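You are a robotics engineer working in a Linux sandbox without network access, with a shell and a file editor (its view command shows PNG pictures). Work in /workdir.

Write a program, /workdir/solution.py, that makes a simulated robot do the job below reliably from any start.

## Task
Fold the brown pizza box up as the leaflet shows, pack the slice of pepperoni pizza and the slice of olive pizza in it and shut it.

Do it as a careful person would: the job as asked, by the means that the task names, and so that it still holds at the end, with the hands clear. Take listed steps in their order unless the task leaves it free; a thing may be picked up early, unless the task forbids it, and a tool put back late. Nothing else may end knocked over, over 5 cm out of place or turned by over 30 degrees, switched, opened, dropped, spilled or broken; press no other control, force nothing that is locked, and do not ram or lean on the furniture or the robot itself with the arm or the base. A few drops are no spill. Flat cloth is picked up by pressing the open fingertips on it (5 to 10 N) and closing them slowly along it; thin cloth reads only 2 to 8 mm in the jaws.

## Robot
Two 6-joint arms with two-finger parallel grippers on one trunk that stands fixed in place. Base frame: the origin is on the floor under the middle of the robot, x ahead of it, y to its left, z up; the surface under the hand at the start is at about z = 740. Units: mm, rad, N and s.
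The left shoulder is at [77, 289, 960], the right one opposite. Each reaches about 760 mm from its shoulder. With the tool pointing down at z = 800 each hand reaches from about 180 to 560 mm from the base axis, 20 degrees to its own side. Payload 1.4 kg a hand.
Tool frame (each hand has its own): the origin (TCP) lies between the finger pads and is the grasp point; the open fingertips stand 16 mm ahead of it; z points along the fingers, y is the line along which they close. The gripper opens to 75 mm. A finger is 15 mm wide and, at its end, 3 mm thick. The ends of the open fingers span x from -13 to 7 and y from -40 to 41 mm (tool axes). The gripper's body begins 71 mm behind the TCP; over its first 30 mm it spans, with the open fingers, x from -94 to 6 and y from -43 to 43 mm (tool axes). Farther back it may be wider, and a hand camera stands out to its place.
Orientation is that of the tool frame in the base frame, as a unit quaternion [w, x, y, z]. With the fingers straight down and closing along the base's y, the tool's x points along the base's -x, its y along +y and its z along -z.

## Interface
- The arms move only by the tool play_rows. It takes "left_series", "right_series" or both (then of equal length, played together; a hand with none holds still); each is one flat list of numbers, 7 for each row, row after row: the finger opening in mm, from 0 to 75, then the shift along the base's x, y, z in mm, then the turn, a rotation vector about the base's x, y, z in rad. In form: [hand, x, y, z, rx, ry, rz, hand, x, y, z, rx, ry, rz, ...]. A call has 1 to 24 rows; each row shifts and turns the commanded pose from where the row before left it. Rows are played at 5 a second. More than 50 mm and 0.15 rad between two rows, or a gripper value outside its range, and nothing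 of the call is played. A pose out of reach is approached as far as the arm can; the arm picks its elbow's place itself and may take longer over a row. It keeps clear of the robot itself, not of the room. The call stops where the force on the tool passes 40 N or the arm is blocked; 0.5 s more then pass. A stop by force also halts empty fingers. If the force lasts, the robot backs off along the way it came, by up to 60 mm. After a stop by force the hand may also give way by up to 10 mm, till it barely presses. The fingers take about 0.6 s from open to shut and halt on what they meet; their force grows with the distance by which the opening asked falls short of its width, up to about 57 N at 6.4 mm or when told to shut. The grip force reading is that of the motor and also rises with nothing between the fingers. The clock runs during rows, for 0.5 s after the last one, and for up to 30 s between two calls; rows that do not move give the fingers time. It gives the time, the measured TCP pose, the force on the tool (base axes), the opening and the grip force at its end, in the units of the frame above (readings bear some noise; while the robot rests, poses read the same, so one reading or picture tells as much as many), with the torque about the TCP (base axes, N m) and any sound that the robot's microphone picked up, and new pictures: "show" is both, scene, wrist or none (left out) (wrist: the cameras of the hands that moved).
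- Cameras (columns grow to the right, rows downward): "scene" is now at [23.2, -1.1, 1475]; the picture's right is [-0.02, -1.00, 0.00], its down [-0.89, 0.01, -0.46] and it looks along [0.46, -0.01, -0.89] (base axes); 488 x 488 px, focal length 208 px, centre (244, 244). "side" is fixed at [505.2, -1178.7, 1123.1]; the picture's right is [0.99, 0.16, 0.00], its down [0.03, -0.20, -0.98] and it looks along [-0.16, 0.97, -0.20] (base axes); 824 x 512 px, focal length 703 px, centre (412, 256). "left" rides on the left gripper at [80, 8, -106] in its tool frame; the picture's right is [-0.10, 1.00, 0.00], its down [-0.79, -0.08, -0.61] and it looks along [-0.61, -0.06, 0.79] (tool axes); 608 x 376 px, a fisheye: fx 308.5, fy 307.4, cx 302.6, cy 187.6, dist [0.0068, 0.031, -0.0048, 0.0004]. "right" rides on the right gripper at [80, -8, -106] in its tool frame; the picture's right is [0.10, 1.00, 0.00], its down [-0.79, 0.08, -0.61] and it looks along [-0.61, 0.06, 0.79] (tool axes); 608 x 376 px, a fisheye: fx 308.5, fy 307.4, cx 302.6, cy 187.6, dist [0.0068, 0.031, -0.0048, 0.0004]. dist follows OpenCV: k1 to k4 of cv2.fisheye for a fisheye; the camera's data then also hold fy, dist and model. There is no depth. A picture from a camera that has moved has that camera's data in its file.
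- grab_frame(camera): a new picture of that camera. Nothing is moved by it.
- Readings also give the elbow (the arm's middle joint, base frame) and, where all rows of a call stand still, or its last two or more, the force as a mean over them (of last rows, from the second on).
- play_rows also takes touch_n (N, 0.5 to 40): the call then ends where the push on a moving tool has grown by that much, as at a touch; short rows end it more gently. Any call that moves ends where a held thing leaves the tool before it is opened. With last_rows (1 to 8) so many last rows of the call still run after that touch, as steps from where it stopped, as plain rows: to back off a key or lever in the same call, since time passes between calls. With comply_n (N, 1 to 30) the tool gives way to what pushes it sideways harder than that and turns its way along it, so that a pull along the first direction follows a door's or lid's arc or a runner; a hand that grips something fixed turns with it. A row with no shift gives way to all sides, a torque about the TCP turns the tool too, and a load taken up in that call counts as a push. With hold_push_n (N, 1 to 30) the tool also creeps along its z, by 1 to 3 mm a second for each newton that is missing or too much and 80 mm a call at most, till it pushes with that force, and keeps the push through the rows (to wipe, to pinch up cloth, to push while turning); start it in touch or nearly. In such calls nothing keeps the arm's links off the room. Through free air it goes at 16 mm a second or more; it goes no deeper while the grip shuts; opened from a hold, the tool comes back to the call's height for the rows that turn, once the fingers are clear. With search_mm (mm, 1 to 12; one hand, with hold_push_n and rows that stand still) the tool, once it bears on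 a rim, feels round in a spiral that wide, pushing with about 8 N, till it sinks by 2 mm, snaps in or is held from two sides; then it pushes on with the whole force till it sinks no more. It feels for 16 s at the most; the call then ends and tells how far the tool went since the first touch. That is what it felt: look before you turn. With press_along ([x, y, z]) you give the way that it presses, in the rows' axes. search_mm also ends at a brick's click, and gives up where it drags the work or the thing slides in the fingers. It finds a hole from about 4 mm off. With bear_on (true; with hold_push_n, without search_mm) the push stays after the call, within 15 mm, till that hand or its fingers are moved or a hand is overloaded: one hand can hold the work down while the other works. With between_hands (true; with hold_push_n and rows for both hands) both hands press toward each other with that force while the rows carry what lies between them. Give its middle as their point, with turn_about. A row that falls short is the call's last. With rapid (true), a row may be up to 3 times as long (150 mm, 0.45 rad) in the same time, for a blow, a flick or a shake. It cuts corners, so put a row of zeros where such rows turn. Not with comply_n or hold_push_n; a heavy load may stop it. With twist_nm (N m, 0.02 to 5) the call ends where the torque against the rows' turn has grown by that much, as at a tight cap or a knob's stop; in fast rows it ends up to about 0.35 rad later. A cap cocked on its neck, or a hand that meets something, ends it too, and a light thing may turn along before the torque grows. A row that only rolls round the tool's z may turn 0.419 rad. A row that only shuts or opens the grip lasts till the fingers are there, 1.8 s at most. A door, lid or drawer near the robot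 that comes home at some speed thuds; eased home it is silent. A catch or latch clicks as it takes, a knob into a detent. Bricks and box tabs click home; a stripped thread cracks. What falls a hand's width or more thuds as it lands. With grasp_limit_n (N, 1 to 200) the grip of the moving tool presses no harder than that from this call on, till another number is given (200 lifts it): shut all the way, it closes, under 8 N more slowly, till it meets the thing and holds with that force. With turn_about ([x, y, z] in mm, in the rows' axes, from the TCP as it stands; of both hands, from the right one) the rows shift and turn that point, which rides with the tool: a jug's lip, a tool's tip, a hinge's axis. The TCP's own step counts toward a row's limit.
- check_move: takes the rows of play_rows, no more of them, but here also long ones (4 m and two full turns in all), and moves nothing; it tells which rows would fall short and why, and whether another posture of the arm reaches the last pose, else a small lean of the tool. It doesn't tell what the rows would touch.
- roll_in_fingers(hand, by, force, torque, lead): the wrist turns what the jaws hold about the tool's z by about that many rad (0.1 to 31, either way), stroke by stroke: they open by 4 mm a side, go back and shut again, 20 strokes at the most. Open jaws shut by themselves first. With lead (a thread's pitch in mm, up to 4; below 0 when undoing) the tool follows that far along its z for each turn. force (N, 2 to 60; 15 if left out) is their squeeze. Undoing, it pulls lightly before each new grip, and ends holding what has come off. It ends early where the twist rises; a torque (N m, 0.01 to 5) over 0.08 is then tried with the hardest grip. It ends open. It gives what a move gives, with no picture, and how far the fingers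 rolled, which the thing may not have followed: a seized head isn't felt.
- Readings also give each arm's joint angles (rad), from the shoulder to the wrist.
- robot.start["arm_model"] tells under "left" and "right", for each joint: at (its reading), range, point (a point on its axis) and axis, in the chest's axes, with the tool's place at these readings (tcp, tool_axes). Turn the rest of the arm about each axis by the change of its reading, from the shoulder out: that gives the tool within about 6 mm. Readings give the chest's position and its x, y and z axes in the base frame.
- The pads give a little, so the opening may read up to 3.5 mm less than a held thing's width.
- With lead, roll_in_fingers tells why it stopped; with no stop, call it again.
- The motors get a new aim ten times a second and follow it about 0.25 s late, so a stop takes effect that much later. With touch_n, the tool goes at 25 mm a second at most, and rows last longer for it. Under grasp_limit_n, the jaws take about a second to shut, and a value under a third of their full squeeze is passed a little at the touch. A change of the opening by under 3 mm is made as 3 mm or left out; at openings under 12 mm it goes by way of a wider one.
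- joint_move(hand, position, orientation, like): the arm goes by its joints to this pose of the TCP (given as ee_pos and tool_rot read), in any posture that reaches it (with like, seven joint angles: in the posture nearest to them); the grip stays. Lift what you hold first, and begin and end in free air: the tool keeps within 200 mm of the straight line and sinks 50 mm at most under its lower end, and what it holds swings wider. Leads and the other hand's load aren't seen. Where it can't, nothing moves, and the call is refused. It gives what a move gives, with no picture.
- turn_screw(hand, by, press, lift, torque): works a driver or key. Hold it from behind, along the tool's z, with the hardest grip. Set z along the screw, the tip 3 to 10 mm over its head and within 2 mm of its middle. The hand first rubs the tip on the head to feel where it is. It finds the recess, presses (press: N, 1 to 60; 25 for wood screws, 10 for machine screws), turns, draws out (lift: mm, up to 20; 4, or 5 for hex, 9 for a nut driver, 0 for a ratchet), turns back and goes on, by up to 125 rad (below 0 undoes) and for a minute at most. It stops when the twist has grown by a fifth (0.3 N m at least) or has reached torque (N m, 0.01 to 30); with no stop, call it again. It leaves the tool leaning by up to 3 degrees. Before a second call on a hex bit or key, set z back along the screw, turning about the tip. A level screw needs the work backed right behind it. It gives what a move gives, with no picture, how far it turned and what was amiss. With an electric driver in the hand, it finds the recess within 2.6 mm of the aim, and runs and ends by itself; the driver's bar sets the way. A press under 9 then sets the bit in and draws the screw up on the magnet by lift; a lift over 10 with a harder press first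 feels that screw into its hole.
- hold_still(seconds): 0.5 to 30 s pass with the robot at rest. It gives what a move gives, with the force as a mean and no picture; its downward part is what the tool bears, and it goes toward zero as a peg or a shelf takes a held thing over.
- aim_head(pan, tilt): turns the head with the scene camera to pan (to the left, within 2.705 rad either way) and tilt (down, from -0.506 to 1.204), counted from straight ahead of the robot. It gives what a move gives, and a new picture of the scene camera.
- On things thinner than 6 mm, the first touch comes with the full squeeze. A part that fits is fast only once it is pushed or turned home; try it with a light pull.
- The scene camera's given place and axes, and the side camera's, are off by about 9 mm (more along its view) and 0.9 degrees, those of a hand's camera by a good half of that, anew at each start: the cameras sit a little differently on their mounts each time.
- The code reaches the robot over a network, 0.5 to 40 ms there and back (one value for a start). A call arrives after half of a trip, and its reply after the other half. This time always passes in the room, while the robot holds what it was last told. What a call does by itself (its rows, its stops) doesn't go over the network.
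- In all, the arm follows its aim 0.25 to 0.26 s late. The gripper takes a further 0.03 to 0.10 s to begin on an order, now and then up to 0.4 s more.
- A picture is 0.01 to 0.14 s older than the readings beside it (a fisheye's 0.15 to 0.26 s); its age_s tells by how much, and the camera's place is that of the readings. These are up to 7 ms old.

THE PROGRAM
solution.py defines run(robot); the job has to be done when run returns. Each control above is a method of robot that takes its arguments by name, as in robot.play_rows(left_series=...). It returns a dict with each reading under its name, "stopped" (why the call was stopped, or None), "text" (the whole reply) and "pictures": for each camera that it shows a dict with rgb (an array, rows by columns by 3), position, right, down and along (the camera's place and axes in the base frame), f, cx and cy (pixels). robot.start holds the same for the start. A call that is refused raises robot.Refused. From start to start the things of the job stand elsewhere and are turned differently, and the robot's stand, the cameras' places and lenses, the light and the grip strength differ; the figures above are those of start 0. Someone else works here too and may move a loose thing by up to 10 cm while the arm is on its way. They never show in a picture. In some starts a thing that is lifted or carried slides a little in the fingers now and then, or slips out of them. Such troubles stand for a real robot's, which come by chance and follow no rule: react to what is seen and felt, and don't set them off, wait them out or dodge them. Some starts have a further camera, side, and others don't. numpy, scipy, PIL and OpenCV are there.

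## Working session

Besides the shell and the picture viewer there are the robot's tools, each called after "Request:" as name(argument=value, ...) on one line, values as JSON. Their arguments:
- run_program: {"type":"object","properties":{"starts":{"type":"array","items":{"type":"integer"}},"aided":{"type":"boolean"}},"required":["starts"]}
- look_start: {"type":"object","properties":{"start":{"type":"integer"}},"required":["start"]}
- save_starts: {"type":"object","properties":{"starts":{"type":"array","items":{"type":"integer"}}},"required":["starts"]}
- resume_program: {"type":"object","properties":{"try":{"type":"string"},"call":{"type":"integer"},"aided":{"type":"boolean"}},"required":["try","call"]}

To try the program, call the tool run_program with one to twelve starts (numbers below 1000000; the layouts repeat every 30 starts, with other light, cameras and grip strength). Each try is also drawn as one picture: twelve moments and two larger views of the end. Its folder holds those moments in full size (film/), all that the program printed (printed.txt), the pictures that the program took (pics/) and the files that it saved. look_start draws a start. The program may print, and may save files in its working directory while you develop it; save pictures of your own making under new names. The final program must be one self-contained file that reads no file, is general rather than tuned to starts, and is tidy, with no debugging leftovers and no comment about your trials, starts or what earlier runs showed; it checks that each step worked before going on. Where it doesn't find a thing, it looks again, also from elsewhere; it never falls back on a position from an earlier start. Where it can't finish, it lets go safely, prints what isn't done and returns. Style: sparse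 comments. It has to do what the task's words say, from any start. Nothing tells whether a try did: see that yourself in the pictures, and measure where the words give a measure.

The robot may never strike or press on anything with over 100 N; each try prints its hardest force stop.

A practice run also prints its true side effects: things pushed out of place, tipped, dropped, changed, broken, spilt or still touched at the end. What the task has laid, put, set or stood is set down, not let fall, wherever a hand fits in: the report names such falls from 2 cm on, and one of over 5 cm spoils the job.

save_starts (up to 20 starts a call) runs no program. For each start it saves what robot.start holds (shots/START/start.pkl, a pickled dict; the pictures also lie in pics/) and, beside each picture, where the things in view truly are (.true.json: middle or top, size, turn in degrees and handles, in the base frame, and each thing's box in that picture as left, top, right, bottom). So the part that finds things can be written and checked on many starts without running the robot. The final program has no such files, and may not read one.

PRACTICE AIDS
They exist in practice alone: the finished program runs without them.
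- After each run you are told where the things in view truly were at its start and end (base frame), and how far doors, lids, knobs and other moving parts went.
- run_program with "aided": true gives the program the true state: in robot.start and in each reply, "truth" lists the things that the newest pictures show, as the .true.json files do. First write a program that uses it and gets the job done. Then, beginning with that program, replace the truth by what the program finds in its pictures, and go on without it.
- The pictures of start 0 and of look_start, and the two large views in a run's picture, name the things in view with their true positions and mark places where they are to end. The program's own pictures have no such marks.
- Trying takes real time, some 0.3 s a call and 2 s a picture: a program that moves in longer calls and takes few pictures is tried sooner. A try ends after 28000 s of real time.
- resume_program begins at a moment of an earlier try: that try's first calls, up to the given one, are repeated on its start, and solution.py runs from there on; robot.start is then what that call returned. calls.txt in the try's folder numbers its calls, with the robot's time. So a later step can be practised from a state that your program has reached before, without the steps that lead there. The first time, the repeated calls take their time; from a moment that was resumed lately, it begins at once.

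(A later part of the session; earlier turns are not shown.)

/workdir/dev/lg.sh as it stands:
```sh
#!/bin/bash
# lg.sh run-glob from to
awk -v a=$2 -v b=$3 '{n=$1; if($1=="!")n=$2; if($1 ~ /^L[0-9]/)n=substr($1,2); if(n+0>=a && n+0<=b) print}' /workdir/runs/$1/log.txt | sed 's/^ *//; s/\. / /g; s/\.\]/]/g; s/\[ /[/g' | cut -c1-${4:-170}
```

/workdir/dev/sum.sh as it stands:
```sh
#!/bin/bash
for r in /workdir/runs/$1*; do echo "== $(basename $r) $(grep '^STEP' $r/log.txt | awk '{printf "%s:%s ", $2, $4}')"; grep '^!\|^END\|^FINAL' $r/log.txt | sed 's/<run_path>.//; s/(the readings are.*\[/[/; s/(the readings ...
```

Request:
run_program(starts=[2,16,0,8,26,27], aided=true)

```text
start 2: the program ran to its end; ended at 2302 s after 1117 calls; force stops 1, the hardest at 47 N; side effects: none; picture: runs/066_start2/film.png
truly, at the start (base frame, mm): brown pizza box middle [449.0, 195.0, 741.0], turned 1.0 degrees; slice of pepperoni pizza middle [573.0, -222.0, 761.0], turned -144.0 degrees; brown pizza box inside top [449.0, 196.0, 743.0], turned 1.0 degrees; slice of olive pizza middle [647.0, -145.0, 761.0], turned 38.0 degrees; brown pizza box left lid wing middle [344.0, 422.0, 741.0], turned to 0.0 degrees (shut 90.0, open 0.0); brown pizza box lid flap middle [442.0, 527.0, 741.0], turned to 0.0 degrees (shut 90.0, open 0.0); brown pizza box lid middle [445.0, 421.0, 741.0], turned to 0.0 degrees (shut 90.0, open 0.0); brown pizza box left back ear middle [336.0, 308.0, 741.0], turned to 0.0 degrees (shut 90.0, open 0.0); brown pizza box right lid wing middle [545.0, 426.0, 741.0], turned to 0.0 degrees (shut 90.0, open 0.0); brown pizza box back wall middle [447.0, 310.0, 741.0], turned to -0.0 degrees (shut 90.0, open 0.0); brown pizza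 box right back ear middle [557.0, 312.0, 741.0], turned to 0.0 degrees (shut 90.0, open 0.0); brown pizza box left side middle [338.0, 192.0, 741.0], turned to 0.0 degrees (shut 90.0, open 0.0)
truly, at the end (base frame, mm): brown pizza box middle [373.0, -166.0, 741.0], turned -5.0 degrees; slice of pepperoni pizza middle [376.0, -130.0, 752.0], turned -93.0 degrees; brown pizza box inside top [373.0, -164.0, 743.0], turned -5.0 degrees; slice of olive pizza middle [347.0, -176.0, 752.0], turned -127.0 degrees; brown pizza box wall top middle [365.0, -254.0, 789.0], turned to 93.4 degrees (shut 90.0, open 0.0); brown pizza box left front ear middle [308.0, -249.0, 766.0], turned to 89.6 degrees (shut 90.0, open 0.0); brown pizza box front wall middle [365.0, -257.0, 766.0], turned to 89.5 degrees (shut 90.0, open 0.0); brown pizza box inner wall middle [365.0, -251.0, 765.0], turned to 86.7 degrees (shut 90.0, open 0.0); brown pizza box lid flap middle [366.0, -246.0, 763.0], turned to 83.9 degrees (shut 90.0, open 0.0); brown pizza box right front ear middle [422.0, -259.0, 766.0], turned to 89.6 degrees (shut 90.0, open 0.0); brown pizza box left side middle [286.0, -158.0, 766.0], turned to 89.7 degrees (shut 90.0, open 0.0); brown pizza box left lid wing middle [293.0, -154.0, 767.0], turned to 94.4 degrees (shut 90.0, open 0.0); brown pizza box lid middle [373.0, -159.0, 786.0], turned to 94.6 degrees (shut 90.0, open 0.0); brown pizza box right lid wing middle [452.0, -168.0, 768.0], turned to 99.1 degrees (shut 90.0, open 0.0); brown pizza box right side middle [459.0, -173.0, 766.0], turned to 89.7 degrees (shut 90.0, open 0.0)
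truly, parts that move: brown pizza box left lid wing turns from 90 (shut) to 0 (open) degrees: 0 at the start, 0 to 172 on the way, 94.4 at the end; brown pizza box lid flap turns from 90 (shut) to 0 (open) degrees: 0 at the start, 0 to 110.2 on the way, 83.9 at the end; brown pizza box lid turns from 90 (shut) to 0 (open) degrees: 0 at the start, -1.1 to 94.7 on the way, 94.6 at the end; brown pizza box left back ear turns from 90 (shut) to 0 (open) degrees: 0 at the start, -1.3 to 172 on the way, 89.4 at the end; brown pizza box right lid wing turns from 90 (shut) to 0 (open) degrees: 0 at the start, 0 to 172 on the way, 99.1 at the end; brown pizza box back wall turns from 90 (shut) to 0 (open) degrees: -0 at the start, -1.8 to 90.6 on the way, 87.5 at the end; brown pizza box right back ear turns from 90 (shut) to 0 (open) degrees: 0 at the start, -5.9 to 172 on the way, 89.4 at the end; brown pizza box left side turns from 90 (shut) to 0 (open) degrees: 0 at the start, 0 to 134.9 on the way, 89.7 at the end

start 16: the program ran to its end; ended at 970 s after 351 calls; force stops 0; side effects: none; picture: runs/066_start16/film.png
truly, at the start (base frame, mm): brown pizza box middle [448.0, 253.0, 741.0], turned 43.0 degrees; slice of pepperoni pizza middle [639.0, -82.0, 761.0], turned 34.0 degrees; brown pizza box inside top [447.0, 254.0, 743.0], turned 43.0 degrees; slice of olive pizza middle [563.0, -157.0, 761.0], turned -144.0 degrees; brown pizza box right lid wing middle [366.0, 490.0, 741.0], turned to 0.0 degrees (shut 90.0, open 0.0); brown pizza box lid flap middle [222.0, 496.0, 741.0], turned to 0.0 degrees (shut 90.0, open 0.0); brown pizza box lid middle [294.0, 419.0, 741.0], turned to -0.0 degrees (shut 90.0, open 0.0); brown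 pizza box right back ear middle [451.0, 413.0, 741.0], turned to 0.0 degrees (shut 90.0, open 0.0); brown pizza box left lid wing middle [218.0, 353.0, 741.0], turned to 0.0 degrees (shut 90.0, open 0.0); brown pizza box back wall middle [369.0, 338.0, 741.0], turned to -0.0 degrees (shut 90.0, open 0.0); brown pizza box left back ear middle [289.0, 262.0, 741.0], turned to 0.0 degrees (shut 90.0, open 0.0); brown pizza box right side middle [529.0, 328.0, 741.0], turned to -0.0 degrees (shut 90.0, open 0.0); brown pizza box left side middle [367.0, 178.0, 741.0], turned to 0.0 degrees (shut 90.0, open 0.0)
truly, at the end (base frame, mm): brown pizza box middle [420.0, 179.0, 742.0], turned 6.0 degrees; slice of pepperoni pizza middle [639.0, -82.0, 761.0], turned 34.0 degrees; brown pizza box inside top [420.0, 181.0, 743.0], turned 6.0 degrees; slice of olive pizza middle [563.0, -157.0, 761.0], turned -144.0 degrees; brown pizza box left lid wing middle [295.0, 396.0, 742.0], turned to 0.0 degrees (shut 90.0, open 0.0); brown pizza box lid flap middle [384.0, 509.0, 742.0], turned to 0.0 degrees (shut 90.0, open 0.0); brown pizza box lid middle [395.0, 404.0, 741.0], turned to 0.0 degrees (shut 90.0, open 0.0); brown pizza box left back ear middle [344.0, 259.0, 772.0], turned to 90.0 degrees (shut 90.0, open 0.0); brown pizza box back wall middle [407.0, 294.0, 742.0], turned to -0.0 degrees (shut 90.0, open 0.0); brown pizza box right lid wing middle [495.0, 418.0, 742.0], turned to 0.1 degrees (shut 90.0, open 0.0); brown pizza box right back ear middle [476.0, 274.0, 771.0], turned to 88.9 degrees (shut 90.0, open 0.0); brown pizza box left side middle [328.0, 169.0, 765.0], turned to 74.4 degrees (shut 90.0, open 0.0)
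truly, parts that move: brown pizza box right lid wing turns from 90 (shut) to 0 (open) degrees: 0 at the start, 0 to 0.1 on the way, 0.1 at the end; brown pizza box lid flap turns from 90 (shut) to 0 (open) degrees: 0 at the start, 0 to 0 on the way, 0 at the end; brown pizza box lid turns from 90 (shut) to 0 (open) degrees: -0 at the start, -0.3 to 0.2 on the way, 0 at the end; brown pizza box right back ear turns from 90 (shut) to 0 (open) degrees: 0 at the start, -8.2 to 171.5 on the way, 88.9 at the end; brown pizza box left lid wing turns from 90 (shut) to 0 (open) degrees: 0 at the start, 0 to 0 on the way, 0 at the end; brown pizza box back wall turns from 90 (shut) to 0 (open) degrees: -0 at the start, -0.7 to -0 on the way, -0 at the end; brown pizza box left back ear turns from 90 (shut) to 0 (open) degrees: 0 at the start, -5.1 to 172 on the way, 90 at the end; brown pizza box right side turns from 90 (shut) to 0 (open) degrees: -0 at the start, -0 to 139.3 on the way, 76.4 at the end

start 0: the program ran to its end; ended at 1945 s after 762 calls; force stops 0; side effects: none; picture: runs/066_start0/film.png
truly, at the start (base frame, mm): brown pizza box middle [296.0, 130.0, 741.0], turned 28.0 degrees; slice of pepperoni pizza middle [340.0, -265.0, 761.0], turned -134.0 degrees; brown pizza box inside top [295.0, 132.0, 743.0], turned 28.0 degrees; slice of olive pizza middle [399.0, -175.0, 761.0], turned 48.0 degrees; wooden serving board middle [370.0, -220.0, 746.0], turned -34.0 degrees; brown pizza box front wall middle [349.0, 27.0, 741.0], turned to -0.0 degrees (shut 90.0, open 0.0); brown pizza box right side middle [394.0, 181.0, 741.0], turned to 0.0 degrees (shut 90.0, open 0.0); brown pizza box left side middle [198.0, 79.0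, 741.0], turned to 0.0 degrees (shut 90.0, open 0.0); brown pizza box wall top middle [362.0, 3.0, 741.0], turned to -0.0 degrees (shut 90.0, open 0.0); brown pizza box inner wall middle [375.0, -21.0, 741.0], turned to 0.0 degrees (shut 90.0, open 0.0); brown pizza box back wall middle [242.0, 233.0, 741.0], turned to -0.0 degrees (shut 90.0, open 0.0); brown pizza box right front ear middle [448.0, 77.0, 741.0], turned to -0.0 degrees (shut 90.0, open 0.0); brown pizza box left front ear middle [252.0, -25.0, 741.0], turned to -0.0 degrees (shut 90.0, open 0.0); brown pizza box right back ear middle [341.0, 283.0, 741.0], turned to 0.0 degrees (shut 90.0, open 0.0); brown pizza box left back ear middle [145.0, 181.0, 741.0], turned to 0.0 degrees (shut 90.0, open 0.0); brown pizza box lid middle [191.0, 331.0, 741.0], turned to -0.0 degrees (shut 90.0, open 0.0)
truly, at the end (base frame, mm): brown pizza box middle [349.0, 162.0, 741.0], turned -4.0 degrees; slice of pepperoni pizza middle [340.0, -265.0, 761.0], turned -134.0 degrees; brown pizza box inside top [349.0, 163.0, 743.0], turned -4.0 degrees; slice of olive pizza middle [399.0, -175.0, 761.0], turned 48.0 degrees; brown pizza box lid flap middle [368.0, 464.0, 825.0], turned to 61.2 degrees (shut 90.0, open 0.0); brown pizza box left lid wing middle [282.0, 383.0, 792.0], turned to 92.3 degrees (shut 90.0, open 0.0); brown pizza box lid middle [363.0, 381.0, 774.0], turned to 20.4 degrees (shut 90.0, open 0.0); brown pizza box right lid wing middle [443.0, 372.0, 792.0], turned to 93.6 degrees (shut 90.0, open 0.0); brown pizza box left back ear middle [295.0, 254.0, 766.0], turned to 89.4 degrees (shut 90.0, open 0.0); brown pizza box back wall middle [356.0, 277.0, 742.0], turned to 1.0 degrees (shut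 90.0, open 0.0); brown pizza box right back ear middle [414.0, 246.0, 765.0], turned to 89.4 degrees (shut 90.0, open 0.0); brown pizza box left side middle [262.0, 167.0, 766.0], turned to 89.2 degrees (shut 90.0, open 0.0); wooden serving board middle [370.0, -220.0, 746.0], turned -34.0 degrees; brown pizza box right side middle [435.0, 156.0, 766.0], turned to 90.0 degrees (shut 90.0, open 0.0)
truly, parts that move: brown pizza box front wall turns from 90 (shut) to 0 (open) degrees: -0 at the start, -0 to 91.6 on the way, 89.4 at the end; brown pizza box right side turns from 90 (shut) to 0 (open) degrees: 0 at the start, 0 to 139.4 on the way, 90 at the end; brown pizza box left side turns from 90 (shut) to 0 (open) degrees: 0 at the start, 0 to 130.3 on the way, 89.2 at the end; brown pizza box wall top turns from 90 (shut) to 0 (open) degrees: -0 at the start, -0.3 to 97.5 on the way, 86.2 at the end; brown pizza box inner wall turns from 90 (shut) to 0 (open) degrees: 0 at the start, 0 to 109.9 on the way, 93 at the end; brown pizza box back wall turns from 90 (shut) to 0 (open) degrees: -0 at the start, -1.8 to 1.3 on the way, 1 at the end; brown pizza box right front ear turns from 90 (shut) to 0 (open) degrees: -0 at the start, -8.4 to 164.6 on the way, 89.6 at the end; brown pizza box left front ear turns from 90 (shut) to 0 (open) degrees: -0 at the start, -0 to 170.4 on the way, 89.6 at the end

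start 8: the program ran to its end; ended at 1675 s after 735 calls; force stops 0; side effects: none; picture: runs/066_start8/film.png
truly, at the start (base frame, mm): brown pizza box middle [273.0, 264.0, 741.0], turned 13.0 degrees; slice of pepperoni pizza middle [411.0, -168.0, 761.0], turned -115.0 degrees; brown pizza box inside top [272.0, 266.0, 743.0], turned 13.0 degrees; slice of olive pizza middle [438.0, -64.0, 761.0], turned 67.0 degrees; brown pizza box right side middle [381.0, 288.0, 741.0], turned to 0.0 degrees (shut 90.0, open 0.0); brown pizza box right back ear middle [355.0, 401.0, 741.0], turned to 0.0 degrees (shut 90.0, open 0.0); brown pizza box back wall middle [247.0, 377.0, 741.0], turned to -0.0 degrees (shut 90.0, open 0.0); brown pizza box right front ear middle [406.0, 174.0, 741.0], turned to -0.0 degrees (shut 90.0, open 0.0); brown pizza box front wall middle [298.0, 151.0, 741.0], turned to -0.0 degrees (shut 90.0, open 0.0); brown pizza box wall top middle [304.0, 124.0, 741.0], turned to -0.0 degrees (shut 90.0, open 0.0); brown pizza box left side middle [165.0, 240.0, 741.0], turned to 0.0 degrees (shut 90.0, open 0.0); brown pizza box right lid wing middle [321.0, 510.0, 741.0], turned to 0.0 degrees (shut 90.0, open 0.0); brown pizza box inner wall middle [310.0, 98.0, 741.0], turned to 0.0 degrees (shut 90.0, open 0.0); brown pizza box left back ear middle [140.0, 352.0, 741.0], turned to 0.0 degrees (shut 90.0, open 0.0); brown pizza box lid middle [223.0, 485.0, 741.0], turned to 0.0 degrees (shut 90.0, open 0.0); pizza box leaflet middle [651.0, 271.0, 873.0], turned -94.0 degrees
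truly, at the end (base frame, mm): brown pizza box middle [389.0, 213.0, 741.0], turned 8.0 degrees; slice of pepperoni pizza middle [393.0, 176.0, 752.0], turned -50.0 degrees; brown pizza box inside top [389.0, 215.0, 743.0], turned 8.0 degrees; slice of olive pizza middle [371.0, 245.0, 752.0], turned 129.0 degrees; brown pizza box left back ear middle [317.0, 292.0, 766.0], turned to 89.4 degrees (shut 90.0, open 0.0); brown pizza box back wall middle [375.0, 305.0, 766.0], turned to 87.8 degrees (shut 90.0, open 0.0); brown pizza box right back ear middle [435.0, 309.0, 766.0], turned to 89.4 degrees (shut 90.0, open 0.0); brown pizza box left lid wing middle [308.0, 205.0, 767.0], turned to 93.3 degrees (shut 90.0, open 0.0); brown pizza box lid middle [388.0, 220.0, 786.0], turned to 94.4 degrees (shut 90.0, open 0.0); brown pizza box left side middle [303.0, 200.0, 766.0], turned to 89.6 degrees (shut 90.0, open 0.0); brown pizza box right lid wing middle [469.0, 229.0, 767.0], turned to 92.4 degrees (shut 90.0, open 0.0); brown pizza box right side middle [474.0, 226.0, 766.0], turned to 89.8 degrees (shut 90.0, open 0.0); brown pizza box wall top middle [402.0, 125.0, 790.0], turned to 88.2 degrees (shut 90.0, open 0.0); brown pizza box left front ear middle [345.0, 117.0, 766.0], turned to 89.6 degrees (shut 90.0, open 0.0)
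truly, parts that move: brown pizza box right side turns from 90 (shut) to 0 (open) degrees: 0 at the start, 0 to 138.5 on the way, 89.8 at the end; brown pizza box right back ear turns from 90 (shut) to 0 (open) degrees: 0 at the start, -7.6 to 171 on the way, 89.4 at the end; brown pizza box back wall turns from 90 (shut) to 0 (open) degrees: -0 at the start, -1.9 to 90.5 on the way, 87.8 at the end; brown pizza box right front ear turns from 90 (shut) to 0 (open) degrees: -0 at the start, -7.6 to 169.2 on the way, 89.6 at the end; brown pizza box front wall turns from 90 (shut) to 0 (open) degrees: -0 at the start, -0 to 90.7 on the way, 89.4 at the end; brown pizza box wall top turns from 90 (shut) to 0 (open) degrees: -0 at the start, -0.3 to 97.9 on the way, 88.2 at the end; brown pizza box left side turns from 90 (shut) to 0 (open) degrees: 0 at the start, 0 to 139.1 on the way, 89.6 at the end; brown pizza box right lid wing turns from 90 (shut) to 0 (open) degrees: 0 at the start, 0 to 172 on the way, 92.4 at the end

start 26: the program ran to its end; ended at 1462 s after 664 calls; force stops 0; side effects: none; picture: runs/066_start26/film.png
truly, at the start (base frame, mm): brown pizza box middle [371.0, 133.0, 741.0], turned -3.0 degrees; slice of pepperoni pizza middle [511.0, -207.0, 761.0], turned -36.0 degrees; brown pizza box inside top [372.0, 135.0, 743.0], turned -3.0 degrees; slice of olive pizza middle [414.0, -161.0, 761.0], turned 146.0 degrees; brown pizza box left side middle [261.0, 139.0, 741.0], turned to 0.0 degrees (shut 90.0, open 0.0); brown pizza box left back ear middle [266.0, 254.0, 741.0], turned to 0.0 degrees (shut 90.0, open 0.0); brown pizza box left front ear middle [256.0, 21.0, 741.0], turned to -0.0 degrees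 (shut 90.0, open 0.0); brown pizza box back wall middle [377.0, 249.0, 741.0], turned to -0.0 degrees (shut 90.0, open 0.0); brown pizza box front wall middle [366.0, 18.0, 741.0], turned to -0.0 degrees (shut 90.0, open 0.0); brown pizza box wall top middle [365.0, -10.0, 741.0], turned to -0.0 degrees (shut 90.0, open 0.0); brown pizza box right side middle [482.0, 128.0, 741.0], turned to 0.0 degrees (shut 90.0, open 0.0); brown pizza box inner wall middle [364.0, -36.0, 741.0], turned to 0.0 degrees (shut 90.0, open 0.0); brown pizza box right back ear middle [487.0, 243.0, 741.0], turned to 0.0 degrees (shut 90.0, open 0.0); brown pizza box right front ear middle [476.0, 11.0, 741.0], turned to -0.0 degrees (shut 90.0, open 0.0); brown pizza box left lid wing middle [281.0, 367.0, 741.0], turned to 0.0 degrees (shut 90.0, open 0.0); brown pizza box lid middle [382.0, 359.0, 741.0], turned to 0.0 degrees (shut 90.0, open 0.0)
truly, at the end (base frame, mm): brown pizza box middle [394.0, 151.0, 741.0], turned -11.0 degrees; slice of pepperoni pizza middle [434.0, 152.0, 752.0], turned -10.0 degrees; brown pizza box inside top [394.0, 152.0, 743.0], turned -11.0 degrees; slice of olive pizza middle [361.0, 151.0, 752.0], turned -160.0 degrees; brown pizza box left back ear middle [352.0, 249.0, 766.0], turned to 89.5 degrees (shut 90.0, open 0.0); brown pizza box back wall middle [411.0, 242.0, 766.0], turned to 87.5 degrees (shut 90.0, open 0.0); brown pizza box left lid wing middle [315.0, 170.0, 767.0], turned to 91.6 degrees (shut 90.0, open 0.0); brown pizza box left side middle [309.0, 167.0, 766.0], turned to 89.6 degrees (shut 90.0, open 0.0); brown pizza box right back ear middle [469.0, 226.0, 766.0], turned to 89.4 degrees (shut 90.0, open 0.0); brown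 pizza box lid middle [395.0, 157.0, 786.0], turned to 94.7 degrees (shut 90.0, open 0.0); wooden serving board middle [462.0, -184.0, 746.0], turned 64.0 degrees
truly, parts that move: brown pizza box left side turns from 90 (shut) to 0 (open) degrees: 0 at the start, 0 to 134.8 on the way, 89.6 at the end; brown pizza box left back ear turns from 90 (shut) to 0 (open) degrees: 0 at the start, -1.2 to 172 on the way, 89.5 at the end; brown pizza box left front ear turns from 90 (shut) to 0 (open) degrees: -0 at the start, -1.2 to 172 on the way, 89.6 at the end; brown pizza box back wall turns from 90 (shut) to 0 (open) degrees: -0 at the start, -1.9 to 90.5 on the way, 87.5 at the end; brown pizza box front wall turns from 90 (shut) to 0 (open) degrees: -0 at the start, -0.8 to 91 on the way, 89.4 at the end; brown pizza box wall top turns from 90 (shut) to 0 (open) degrees: -0 at the start, -0.3 to 98.3 on the way, 88.4 at the end; brown pizza box right side turns from 90 (shut) to 0 (open) degrees: 0 at the start, 0 to 138.4 on the way, 89.6 at the end; brown pizza box inner wall turns from 90 (shut) to 0 (open) degrees: 0 at the start, 0 to 109.7 on the way, 90.8 at the end

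start 27: the program ran to its end; ended at 1021 s after 428 calls; force stops 1, the hardest at 40 N; side effects: none; picture: runs/066_start27/film.png
truly, at the start (base frame, mm): brown pizza box middle [375.0, 116.0, 741.0], turned 14.0 degrees; slice of pepperoni pizza middle [649.0, -202.0, 761.0], turned 0.0 degrees; brown pizza box inside top [375.0, 118.0, 743.0], turned 14.0 degrees; slice of olive pizza middle [544.0, -220.0, 761.0], turned -178.0 degrees; brown pizza box left side middle [268.0, 90.0, 741.0], turned to 0.0 degrees (shut 90.0, open 0.0); brown pizza box left back ear middle [241.0, 202.0, 741.0], turned to 0.0 degrees (shut 90.0, open 0.0); brown pizza box back wall middle [348.0, 229.0, 741.0], turned to -0.0 degrees (shut 90.0, open 0.0); brown pizza box left front ear middle [295.0, -24.0, 741.0], turned to -0.0 degrees (shut 90.0, open 0.0); brown pizza box front wall middle [402.0, 4.0, 741.0], turned to -0.0 degrees (shut 90.0, open 0.0); brown pizza box right side middle [483.0, 142.0, 741.0], turned to 0.0 degrees (shut 90.0, open 0.0); brown pizza box left lid wing middle [223.0, 315.0, 741.0], turned to 0.0 degrees (shut 90.0, open 0.0); brown pizza box right back ear middle [455.0, 254.0, 741.0], turned to 0.0 degrees (shut 90.0, open 0.0); brown pizza box lid middle [322.0, 336.0, 741.0], turned to 0.0 degrees (shut 90.0, open 0.0); brown pizza box wall top middle [409.0, -23.0, 741.0], turned to -0.0 degrees (shut 90.0, open 0.0); brown pizza box inner wall middle [415.0, -49.0, 741.0], turned to 0.0 degrees (shut 90.0, open 0.0); brown pizza box right front ear middle [510.0, 28.0, 741.0], turned to -0.0 degrees (shut 90.0, open 0.0)
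truly, at the end (base frame, mm): brown pizza box middle [397.0, 103.0, 742.0], turned 4.0 degrees; slice of pepperoni pizza middle [649.0, -202.0, 761.0], turned 0.0 degrees; brown pizza box inside top [397.0, 105.0, 743.0], turned 4.0 degrees; slice of olive pizza middle [544.0, -220.0, 761.0], turned -178.0 degrees; brown pizza box lid flap middle [373.0, 435.0, 742.0], turned to 0.0 degrees (shut 90.0, open 0.0); brown pizza box left lid wing middle [280.0, 325.0, 742.0], turned to 0.0 degrees (shut 90.0, open 0.0); brown pizza box lid middle [381.0, 329.0, 741.0], turned to 0.0 degrees (shut 90.0, open 0.0); brown pizza box right lid wing middle [481.0, 339.0, 742.0], turned to 0.3 degrees (shut 90.0, open 0.0); brown pizza box left back ear middle [322.0, 187.0, 773.0], turned to 88.1 degrees (shut 90.0, open 0.0); brown pizza box back wall middle [389.0, 219.0, 742.0], turned to -0.0 degrees (shut 90.0, open 0.0); brown pizza box right back ear middle [457.0, 196.0, 771.0], turned to 89.7 degrees (shut 90.0, open 0.0)
truly, parts that move: brown pizza box left side turns from 90 (shut) to 0 (open) degrees: 0 at the start, 0 to 137.1 on the way, 70.6 at the end; brown pizza box left back ear turns from 90 (shut) to 0 (open) degrees: 0 at the start, -4.6 to 169.2 on the way, 88.1 at the end; brown pizza box back wall turns from 90 (shut) to 0 (open) degrees: -0 at the start, -0.3 to 0.1 on the way, -0 at the end; brown pizza box left front ear turns from 90 (shut) to 0 (open) degrees: -0 at the start, -4.6 to 170.5 on the way, 69 at the end; brown pizza box front wall turns from 90 (shut) to 0 (open) degrees: -0 at the start, -0 to 91.2 on the way, 37 at the end; brown pizza box right side turns from 90 (shut) to 0 (open) degrees: 0 at the start, 0 to 136.1 on the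 way, 75.8 at the end; brown pizza box left lid wing turns from 90 (shut) to 0 (open) degrees: 0 at the start, 0 to 0 on the way, 0 at the end; brown pizza box right back ear turns from 90 (shut) to 0 (open) degrees: 0 at the start, -3 to 172 on the way, 89.7 at the end
```

```bash
cd /workdir && dev/sum.sh 066 150 16
```

```text
== 066_start0 0:0 1:48 2:255 3:274 4:309 5:373 6:392 7:420 8:488 9:500 10:504 11:555 12:592 13:622 
! 469 row 12 (right hand): the held thing left the tool
! 472 row 12 (right hand): the held thing left the tool
! 498 heard click, click
END 760 Failed('raise the back wall') ['achieve:2309']
FINAL s+=90 fe+=90 be+=89 s-=89 fe-=91 be-=89 front=90 top=87 inner=94 w+=94 w-=92 flap=61 back=1 lid=20
== 066_start16 0:0 1:51 2:140 3:156 4:193 5:264 6:281 7:309 
! 230 FAILED the box can't be made out fold_ear:1947 look:1718
! 330 FAILED the box can't be made out roll_front:1974 inspect:1745
! 337 FAILED the hands find no room roll_front:1971 prepare:2427 prepare:1822
! 341 FAILED the hands find no room roll_front:1971 prepare:2427 prepare:1822
! 345 FAILED the hands find no room roll_front:1971 prepare:2427 prepare:1822
! 349 FAILED the hands find no room roll_front:1971 prepare:2427 prepare:1822
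END 349 Failed('roll the front wall over') ['achieve:2309']
FINAL s+=77 fe+=90 be+=89 s-=74 fe-=91 be-=90 back=-0 lid=0 flap=0 w+=0 w-=0
== 066_start2 0:0 1:51 2:196 3:214 4:243 5:280 6:318 7:353 8:433 9:445 10:449 11:520 12:569 13:609 14:634 15:862 
! 405 row 24 (right hand): the held thing left the tool
! 408 row 16 (right hand): the held thing left the tool
! 412 row 6 (right hand): the held thing left the tool
! 415 row 13 (right hand): the held thing left the tool
! 418 row 11 (right hand): the held thing left the tool
! 443 heard click, click
! 704 FAILED the box can't be made out pack:2151 serve:2173 look:1718
! 739 FAILED the box can't be made out pack:2151 serve:2173 look:1718
! 774 FAILED the box can't be made out pack:2151 serve:2173 look:1718
! 809 FAILED the box can't be made out pack:2151 serve:2173 look:1718
! 866 FAILED the box can't be made out shut:2222 prepare:2427 prepare:1820 carry:2430 carry:1827 pinch:1852 look:1718
! 1058 row 8 (right hand): F at 47 N 
! 1060 FAILED row 8 (right hand): the force on the to shut:2248 settle:1080 play:1058
END 1114 Failed('shut the lid') ['achieve:2309']
FINAL s-=90 s+=90 fe+=90 be+=89 fe-=90 be-=89 front=90 top=93 inner=87 w+=99 w-=94 flap=84 back=88 lid=95
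== 066_start26 0:0 1:48 2:173 3:175 4:195 5:231 6:262 7:297 8:389 9:401 10:405 11:446 12:500 13:524 14:550 15:619 
! 360 row 20 (right hand): the held thing left the tool
! 363 row 16 (right hand): the held thing left the tool
! 366 row 12 (right hand): the held thing left the tool
! 369 row 12 (right hand): the held thing left the tool
! 373 row 15 (right hand): the held thing left the tool
! 399 heard click, click
END done 663 1462.3
FINAL s+=90 fe+=89 be+=89 s-=90 fe-=90 be-=90 front=90 top=89 inner=90 w+=94 w-=92 flap=85 back=88 lid=95
== 066_start27 0:0 1:49 2:136 3:138 4:178 5:215 6:233 7:269 
! 50 MOVED leaflet [673.9 179.5   0.3] [667.1 166.8   0.2]
! 152 row 8 (left hand): F at 40 N 
! 154 FAILED row 8 (left hand): the force on the too fold_ear:1944 play:1058
! 315 row 24 (right hand): the held thing left the tool
! 319 row 6 (right hand): the held thing left the tool
! 322 row 13 (right hand): the held thing left the tool
! 345 FAILED the box can't be made out roll_front:1972 pinch:1852 look:1718
! 419 FAILED the box can't be made out roll_front:1972 pinch:1852 look:1718
! 426 FAILED the box can't be made out roll_front:1972 pinch:1852 look:1718
END 426 Failed('roll the front wall over') ['achieve:2309']
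FINAL s-=71 fe-=69 be-=88 s+=76 fe+=90 be+=90 front=36 top=31 inner=52 back=-0 lid=0 flap=0 w+=0 w-=0
== 066_start8 0:0 1:49 2:164 3:180 4:216 5:250 6:268 7:299 8:382 9:395 10:399 11:438 12:470 13:501 14:587 15:679 
! 365 row 4 (right hand): the held thing left the tool
! 374 heard click, click
! 722 row 5 (right hand): the held thing left the tool
END done 734 1674.7
FINAL s+=90 fe+=90 be+=89 s-=90 fe-=90 be-=89 front=91 top=88 inner=91 w+=92 w-=93 flap=86 back=88 lid=94
```

```bash
cd /workdir && dev/lg.sh 066_start0 622 655 230; grep -n "plan" runs/066_start0/log.txt | tail -6; echo; dev/lg.sh 066_start26 524 550 230
```

```text
622 run:2459 l[-28 372 75] lag[-1.1 -0.3 -1.4] w74.5 g0.1 F[-2 -2 0] |  355 176 742 -4.0 0
624 park:1127 l[-132 296 227] lag[-3.9 -0.3 1 ] w74.5 g0.1 F[1 1 1] |  355 176 742 -4.0 0
625 raise_back:2065 r[-22 -90 80] lag[2.7 0.9 0.7] w45.4 g0.0 F[-2 -2 0] |  355 176 742 -4.0 0
626 raise_back:2066 r[-21 -89 80] lag[1.7 0.3 0.8] w45.4 g0.2 F[-1 -2 0] |  355 176 742 -4.0 0
L627 r ok0.85 e[-0.3  2.4 -0.2] inner=89+11 BAD
628 raise_back:2068 r[-22 -90 24] lag[1.6 1.7 1.4] w45.4 g0.0 F[-1 0 1] |  355 176 742 -4.0 0
629 raise_back:2068 r[-20 -88 23] lag[0.1 -0.2 1.7] w45.4 g0.1 F[-1 -1 1] |  355 176 742 -4.0 0
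630 raise_back:2068 r[-20 -88 25] lag[-0.2 0.4 -0.2] w45.4 g0.0 F[-2 -3 0] |  355 176 742 -4.0 0
631 clench:1105 r[-19 -88 25] lag[-0.6 -0.2 0.1] w9.5 g6.5 F[-2 -3 0] |  355 175 742 -4.0 0
632 clench:1105 r[-19 -88 25] lag[-0.6 -0.2 0.1] w9.5 g6.5 F[-2 -2 0] |  355 175 742 -4.0 0
633 raise_back:2073 r[-23 -98 25] lag[3.4 5.9 0.4] w9.0 g31.7 F[-0 1 5] | back=-2 351 170 753 -4.0 7
634 raise_back:2074 l[-1 367 46] lag[0.8 -1 6.7] w0.0 g38.8 F[-1 -3 -2] |  351 170 753 -4.0 7
635 clench:1105 l[4 368 49] lag[-3.8 -2 3.9] w0.0 g38.6 F[-1 -2 0] |  351 170 753 -4.0 7
636 raise_back:2077 l[-2 335 6] lag[1.9 0.9 3.3] w0.0 g38.3 F[1 3 -1] |  351 170 753 -4.0 7
637 raise_back:2077 l[2 337 10] lag[-2.1 -1.4 -0.6] w0.0 g38.4 F[1 2 -1] |  351 170 753 -4.0 7
638 raise_back:2077 l[2 337 10] lag[-2.4 -1.4 -0.6] w0.0 g38.8 F[1 2 -0] |  351 170 753 -4.0 7
639 raise_back:2077 l[2 337 10] lag[-2.1 -0.4 -0.7] w0.0 g38.9 F[0 1 -1] |  351 170 753 -4.0 7
640 raise_back:2079 l[0 306 11] lag[-0 1 -1.7] w0.0 g38.5 F[0 1 -1] |  351 170 753 -4.0 7
641 raise_back:2088 l[-2 75 210] lag[-14.1 229.6 -76.9] w0.0 g38.7 F[1 1 1] r[-23 -94 23] lag[3.3 6.1 1.7] w9.0 g31.3 F[-2 -3 16] | back=1 351 171 741 -4.0 0
642 raise_back:2088 l[-13 308 131] lag[-3.2 -2.7 1.6] w0.0 g38.7 F[-0 -1 -0] | lid=16 351 171 741 -4.0 0
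643 park:1127 l[-137 300 230] lag[0.7 -0.5 -1.4] w0.0 g39.3 F[0 1 1] r[-27 -88 77] lag[-1.6 -0.1 -2.8] w40.0 g0.1 F[-0 -0 -1] |  351 171 741 -4.0 0
644 inspect:1741 r[-18 -11 122] lag[-2.2 6.6 6.4] w75.1 g0.1 F[2 2 -0] |  351 171 741 -4.0 0
645 inspect:1741 r[-18 -6 127] lag[-1.6 2.2 1.6] w75.1 g0.1 F[2 2 -0] |  351 171 741 -4.0 0
L646 r ok0.71 e[0.1  5.6 -0.5] inner=90+10 back=1+0 BAD
647 park:1127 r[-51 -658 228] lag[-29.3 -15.1 2.9] w75.1 g0.2 F[1 -0 0] |  351 171 741 -4.0 0
648 park:1127 r[-81 -673 232] lag[0.5 -0.7 -1.6] w75.1 g0.0 F[1 -1 1] |  351 171 741 -4.0 0
649 inspect:1741 l[-14 98 135] lag[4.2 -2 0.3] w74.9 g0.1 F[-0 -1 -0] |  351 171 741 -4.0 0
650 inspect:1741 l[-12 98 135] lag[2.2 -1.9 0.5] w74.9 g0.1 F[0 0 1] |  351 171 741 -4.0 0
L651 l ok0.63 e[0.2  4.4 -0.4] inner=90+9 be+=89-1 be-=89-1 BAD
653 park:1127 l[-132 303 229] lag[-2.2 -1.8 -0.5] w74.9 g0.0 F[-1 0 -0] |  351 171 741 -4.0 0
654 raise_back:2065 r[-20 -89 83] lag[1.6 -0.5 -2.3] w45.0 g0.0 F[-2 -2 -0] |  351 171 741 -4.0 0
655 raise_back:2066 r[-19 -88 83] lag[0.8 -1.7 -3.1] w45.0 g0.0 F[-1 -3 0] |  351 171 741 -4.0 0
599:  plan [354.  212.9  -2.9] l:Creaserpit0.0,hea0.0,cos2.0 0s
631:  plan [355.  185.6  -2.5] l:Lifteroff0.0,fli0.0,pit20.0,cos4.0 r:Tilteroff-20.0,fli0.0,pit10.0,cos0.0 1s
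660:  plan [354.7 181.5  -2. ] l:Lifteroff0.0,fli0.0,pit20.0,cos4.0 r:Tilteroff-20.0,fli0.0,pit10.0,cos0.0 1s
688:  plan [354.3 178.4  -2.2] l:Lifteroff0.0,fli0.0,pit20.0,cos4.0 r:Tilteroff-20.0,fli0.0,pit10.0,cos0.0 1s
715:  plan [351.7 176.3  -1.8] l:Lifteroff0.0,fli0.0,pit20.0,cos4.0 r:Tilteroff-20.0,fli0.0,pit10.0,cos0.0 1s
743:  plan [350.7 174.4  -2.1] l:Lifteroff0.0,fli0.0,pit20.0,cos4.0 r:Tilteroff-20.0,fli0.0,pit10.0,cos0.0 1s

524 run:2459 l[-33 372 71] lag[3.7 -0 2.4] w74.1 g0.0 F[-2 -2 -0] |  397 155 742 -11.0 0
526 park:1127 l[-225 293 233] lag[-0.6 -1.6 -1 ] w74.1 g0.1 F[-0 0 1] |  397 155 742 -11.0 0
527 raise_back:2065 r[-21 -90 79] lag[3.7 0.3 2.7] w45.2 g0.2 F[-1 -2 -1] |  397 155 742 -11.0 0
528 raise_back:2066 r[-22 -90 78] lag[4.3 -0.3 2.7] w45.2 g0.0 F[-1 -3 -0] |  397 155 742 -11.0 0
L529 r ok0.82 e[-1.2 -0.7 -0.1] inner=90+10 BAD
530 raise_back:2068 r[-22 -89 23] lag[1.5 1.3 2.2] w45.2 g0.0 F[-0 1 1] |  397 155 742 -11.0 0
531 raise_back:2068 r[-19 -86 24] lag[-1.3 -1.6 1.3] w45.2 g0.1 F[-1 -2 1] |  397 155 742 -11.0 0
532 raise_back:2068 r[-19 -89 25] lag[-1.2 1 -0.9] w45.2 g0.1 F[1 2 -1] |  397 155 742 -11.0 0
533 raise_back:2068 r[-21 -89 24] lag[1.3 1.5 1.4] w45.2 g0.0 F[-0 -3 0] |  397 155 742 -11.0 0
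534 clench:1105 r[-21 -89 25] lag[1.2 1.3 0.3] w9.5 g7.3 F[-1 -2 1] |  397 153 742 -11.0 0
535 clench:1105 r[-21 -89 25] lag[1.2 1.3 0.3] w9.5 g7.2 F[-1 -2 0] |  397 153 742 -11.0 0
536 raise_back:2073 r[-23 -97 24] lag[3.3 5.5 1.5] w9.1 g32.1 F[1 2 5] | back=-2 394 149 754 -11.0 8
537 raise_back:2074 l[-8 364 45] lag[8.1 3.1 8.8] w0.0 g40.6 F[-1 -2 0] |  394 149 754 -11.0 8
538 clench:1105 l[-6 363 46] lag[6.3 3.8 7.7] w0.0 g39.2 F[-1 -1 0] |  394 149 754 -11.0 8
539 raise_back:2077 l[-4 337 7] lag[4.3 -0 3.6] w0.0 g40.4 F[0 2 -1] |  394 149 754 -11.0 8
540 raise_back:2077 l[-1 336 8] lag[0.6 0.3 2.4] w0.0 g40.0 F[1 2 -1] |  394 149 754 -11.0 8
541 raise_back:2077 l[-0 336 9] lag[0.8 1.2 1.7] w0.0 g40.3 F[-0 1 -1] |  394 149 754 -11.0 8
542 raise_back:2077 l[1 338 12] lag[-1 -0.9 -1.7] w0.0 g40.0 F[-0 1 -0] |  394 149 754 -11.0 8
543 raise_back:2079 l[1 310 14] lag[-0.9 -2.5 -3.5] w0.0 g40.3 F[-0 3 -0] | flap=53 394 149 754 -11.0 8
544 raise_back:2088 l[-2 74 212] lag[-20.8 229.6 -81.1] w0.0 g39.8 F[1 1 1] r[-24 -94 22] lag[3.5 6.4 2.8] w9.1 g32.7 F[-0 -1 15] | lid=11 395 150 741 -11.0 0
545 raise_back:2088 l[-22 306 133] lag[-0.5 -2.4 -2.4] w0.0 g39.7 F[-1 1 -1] | lid=-0 395 150 741 -11.0 0
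546 park:1127 l[-222 295 234] lag[-4.3 1.6 -2.3] w0.0 g39.9 F[0 1 2] r[-29 -90 72] lag[0.7 2.2 2.4] w39.9 g0.0 F[-0 0 -1] | back=30 395 150 741 -11.0 0
547 inspect:1741 r[-22 -7 125] lag[1 3.4 3.4] w74.9 g0.0 F[1 3 1] |  395 150 741 -11.0 0
548 inspect:1741 r[-22 -4 128] lag[1.1 0.3 1.1] w74.9 g0.1 F[1 2 -0] |  395 150 741 -11.0 0
L549 r ok0.82 e[-0.7  3.1 -0.4] inner=91+9 back=30-0 BAD
550 run:2459 l[-226 296 234] lag[-1.2 0.7 -2.4] w0.0 g40.5 F[1 1 1] |  395 150 741 -11.0 0
```

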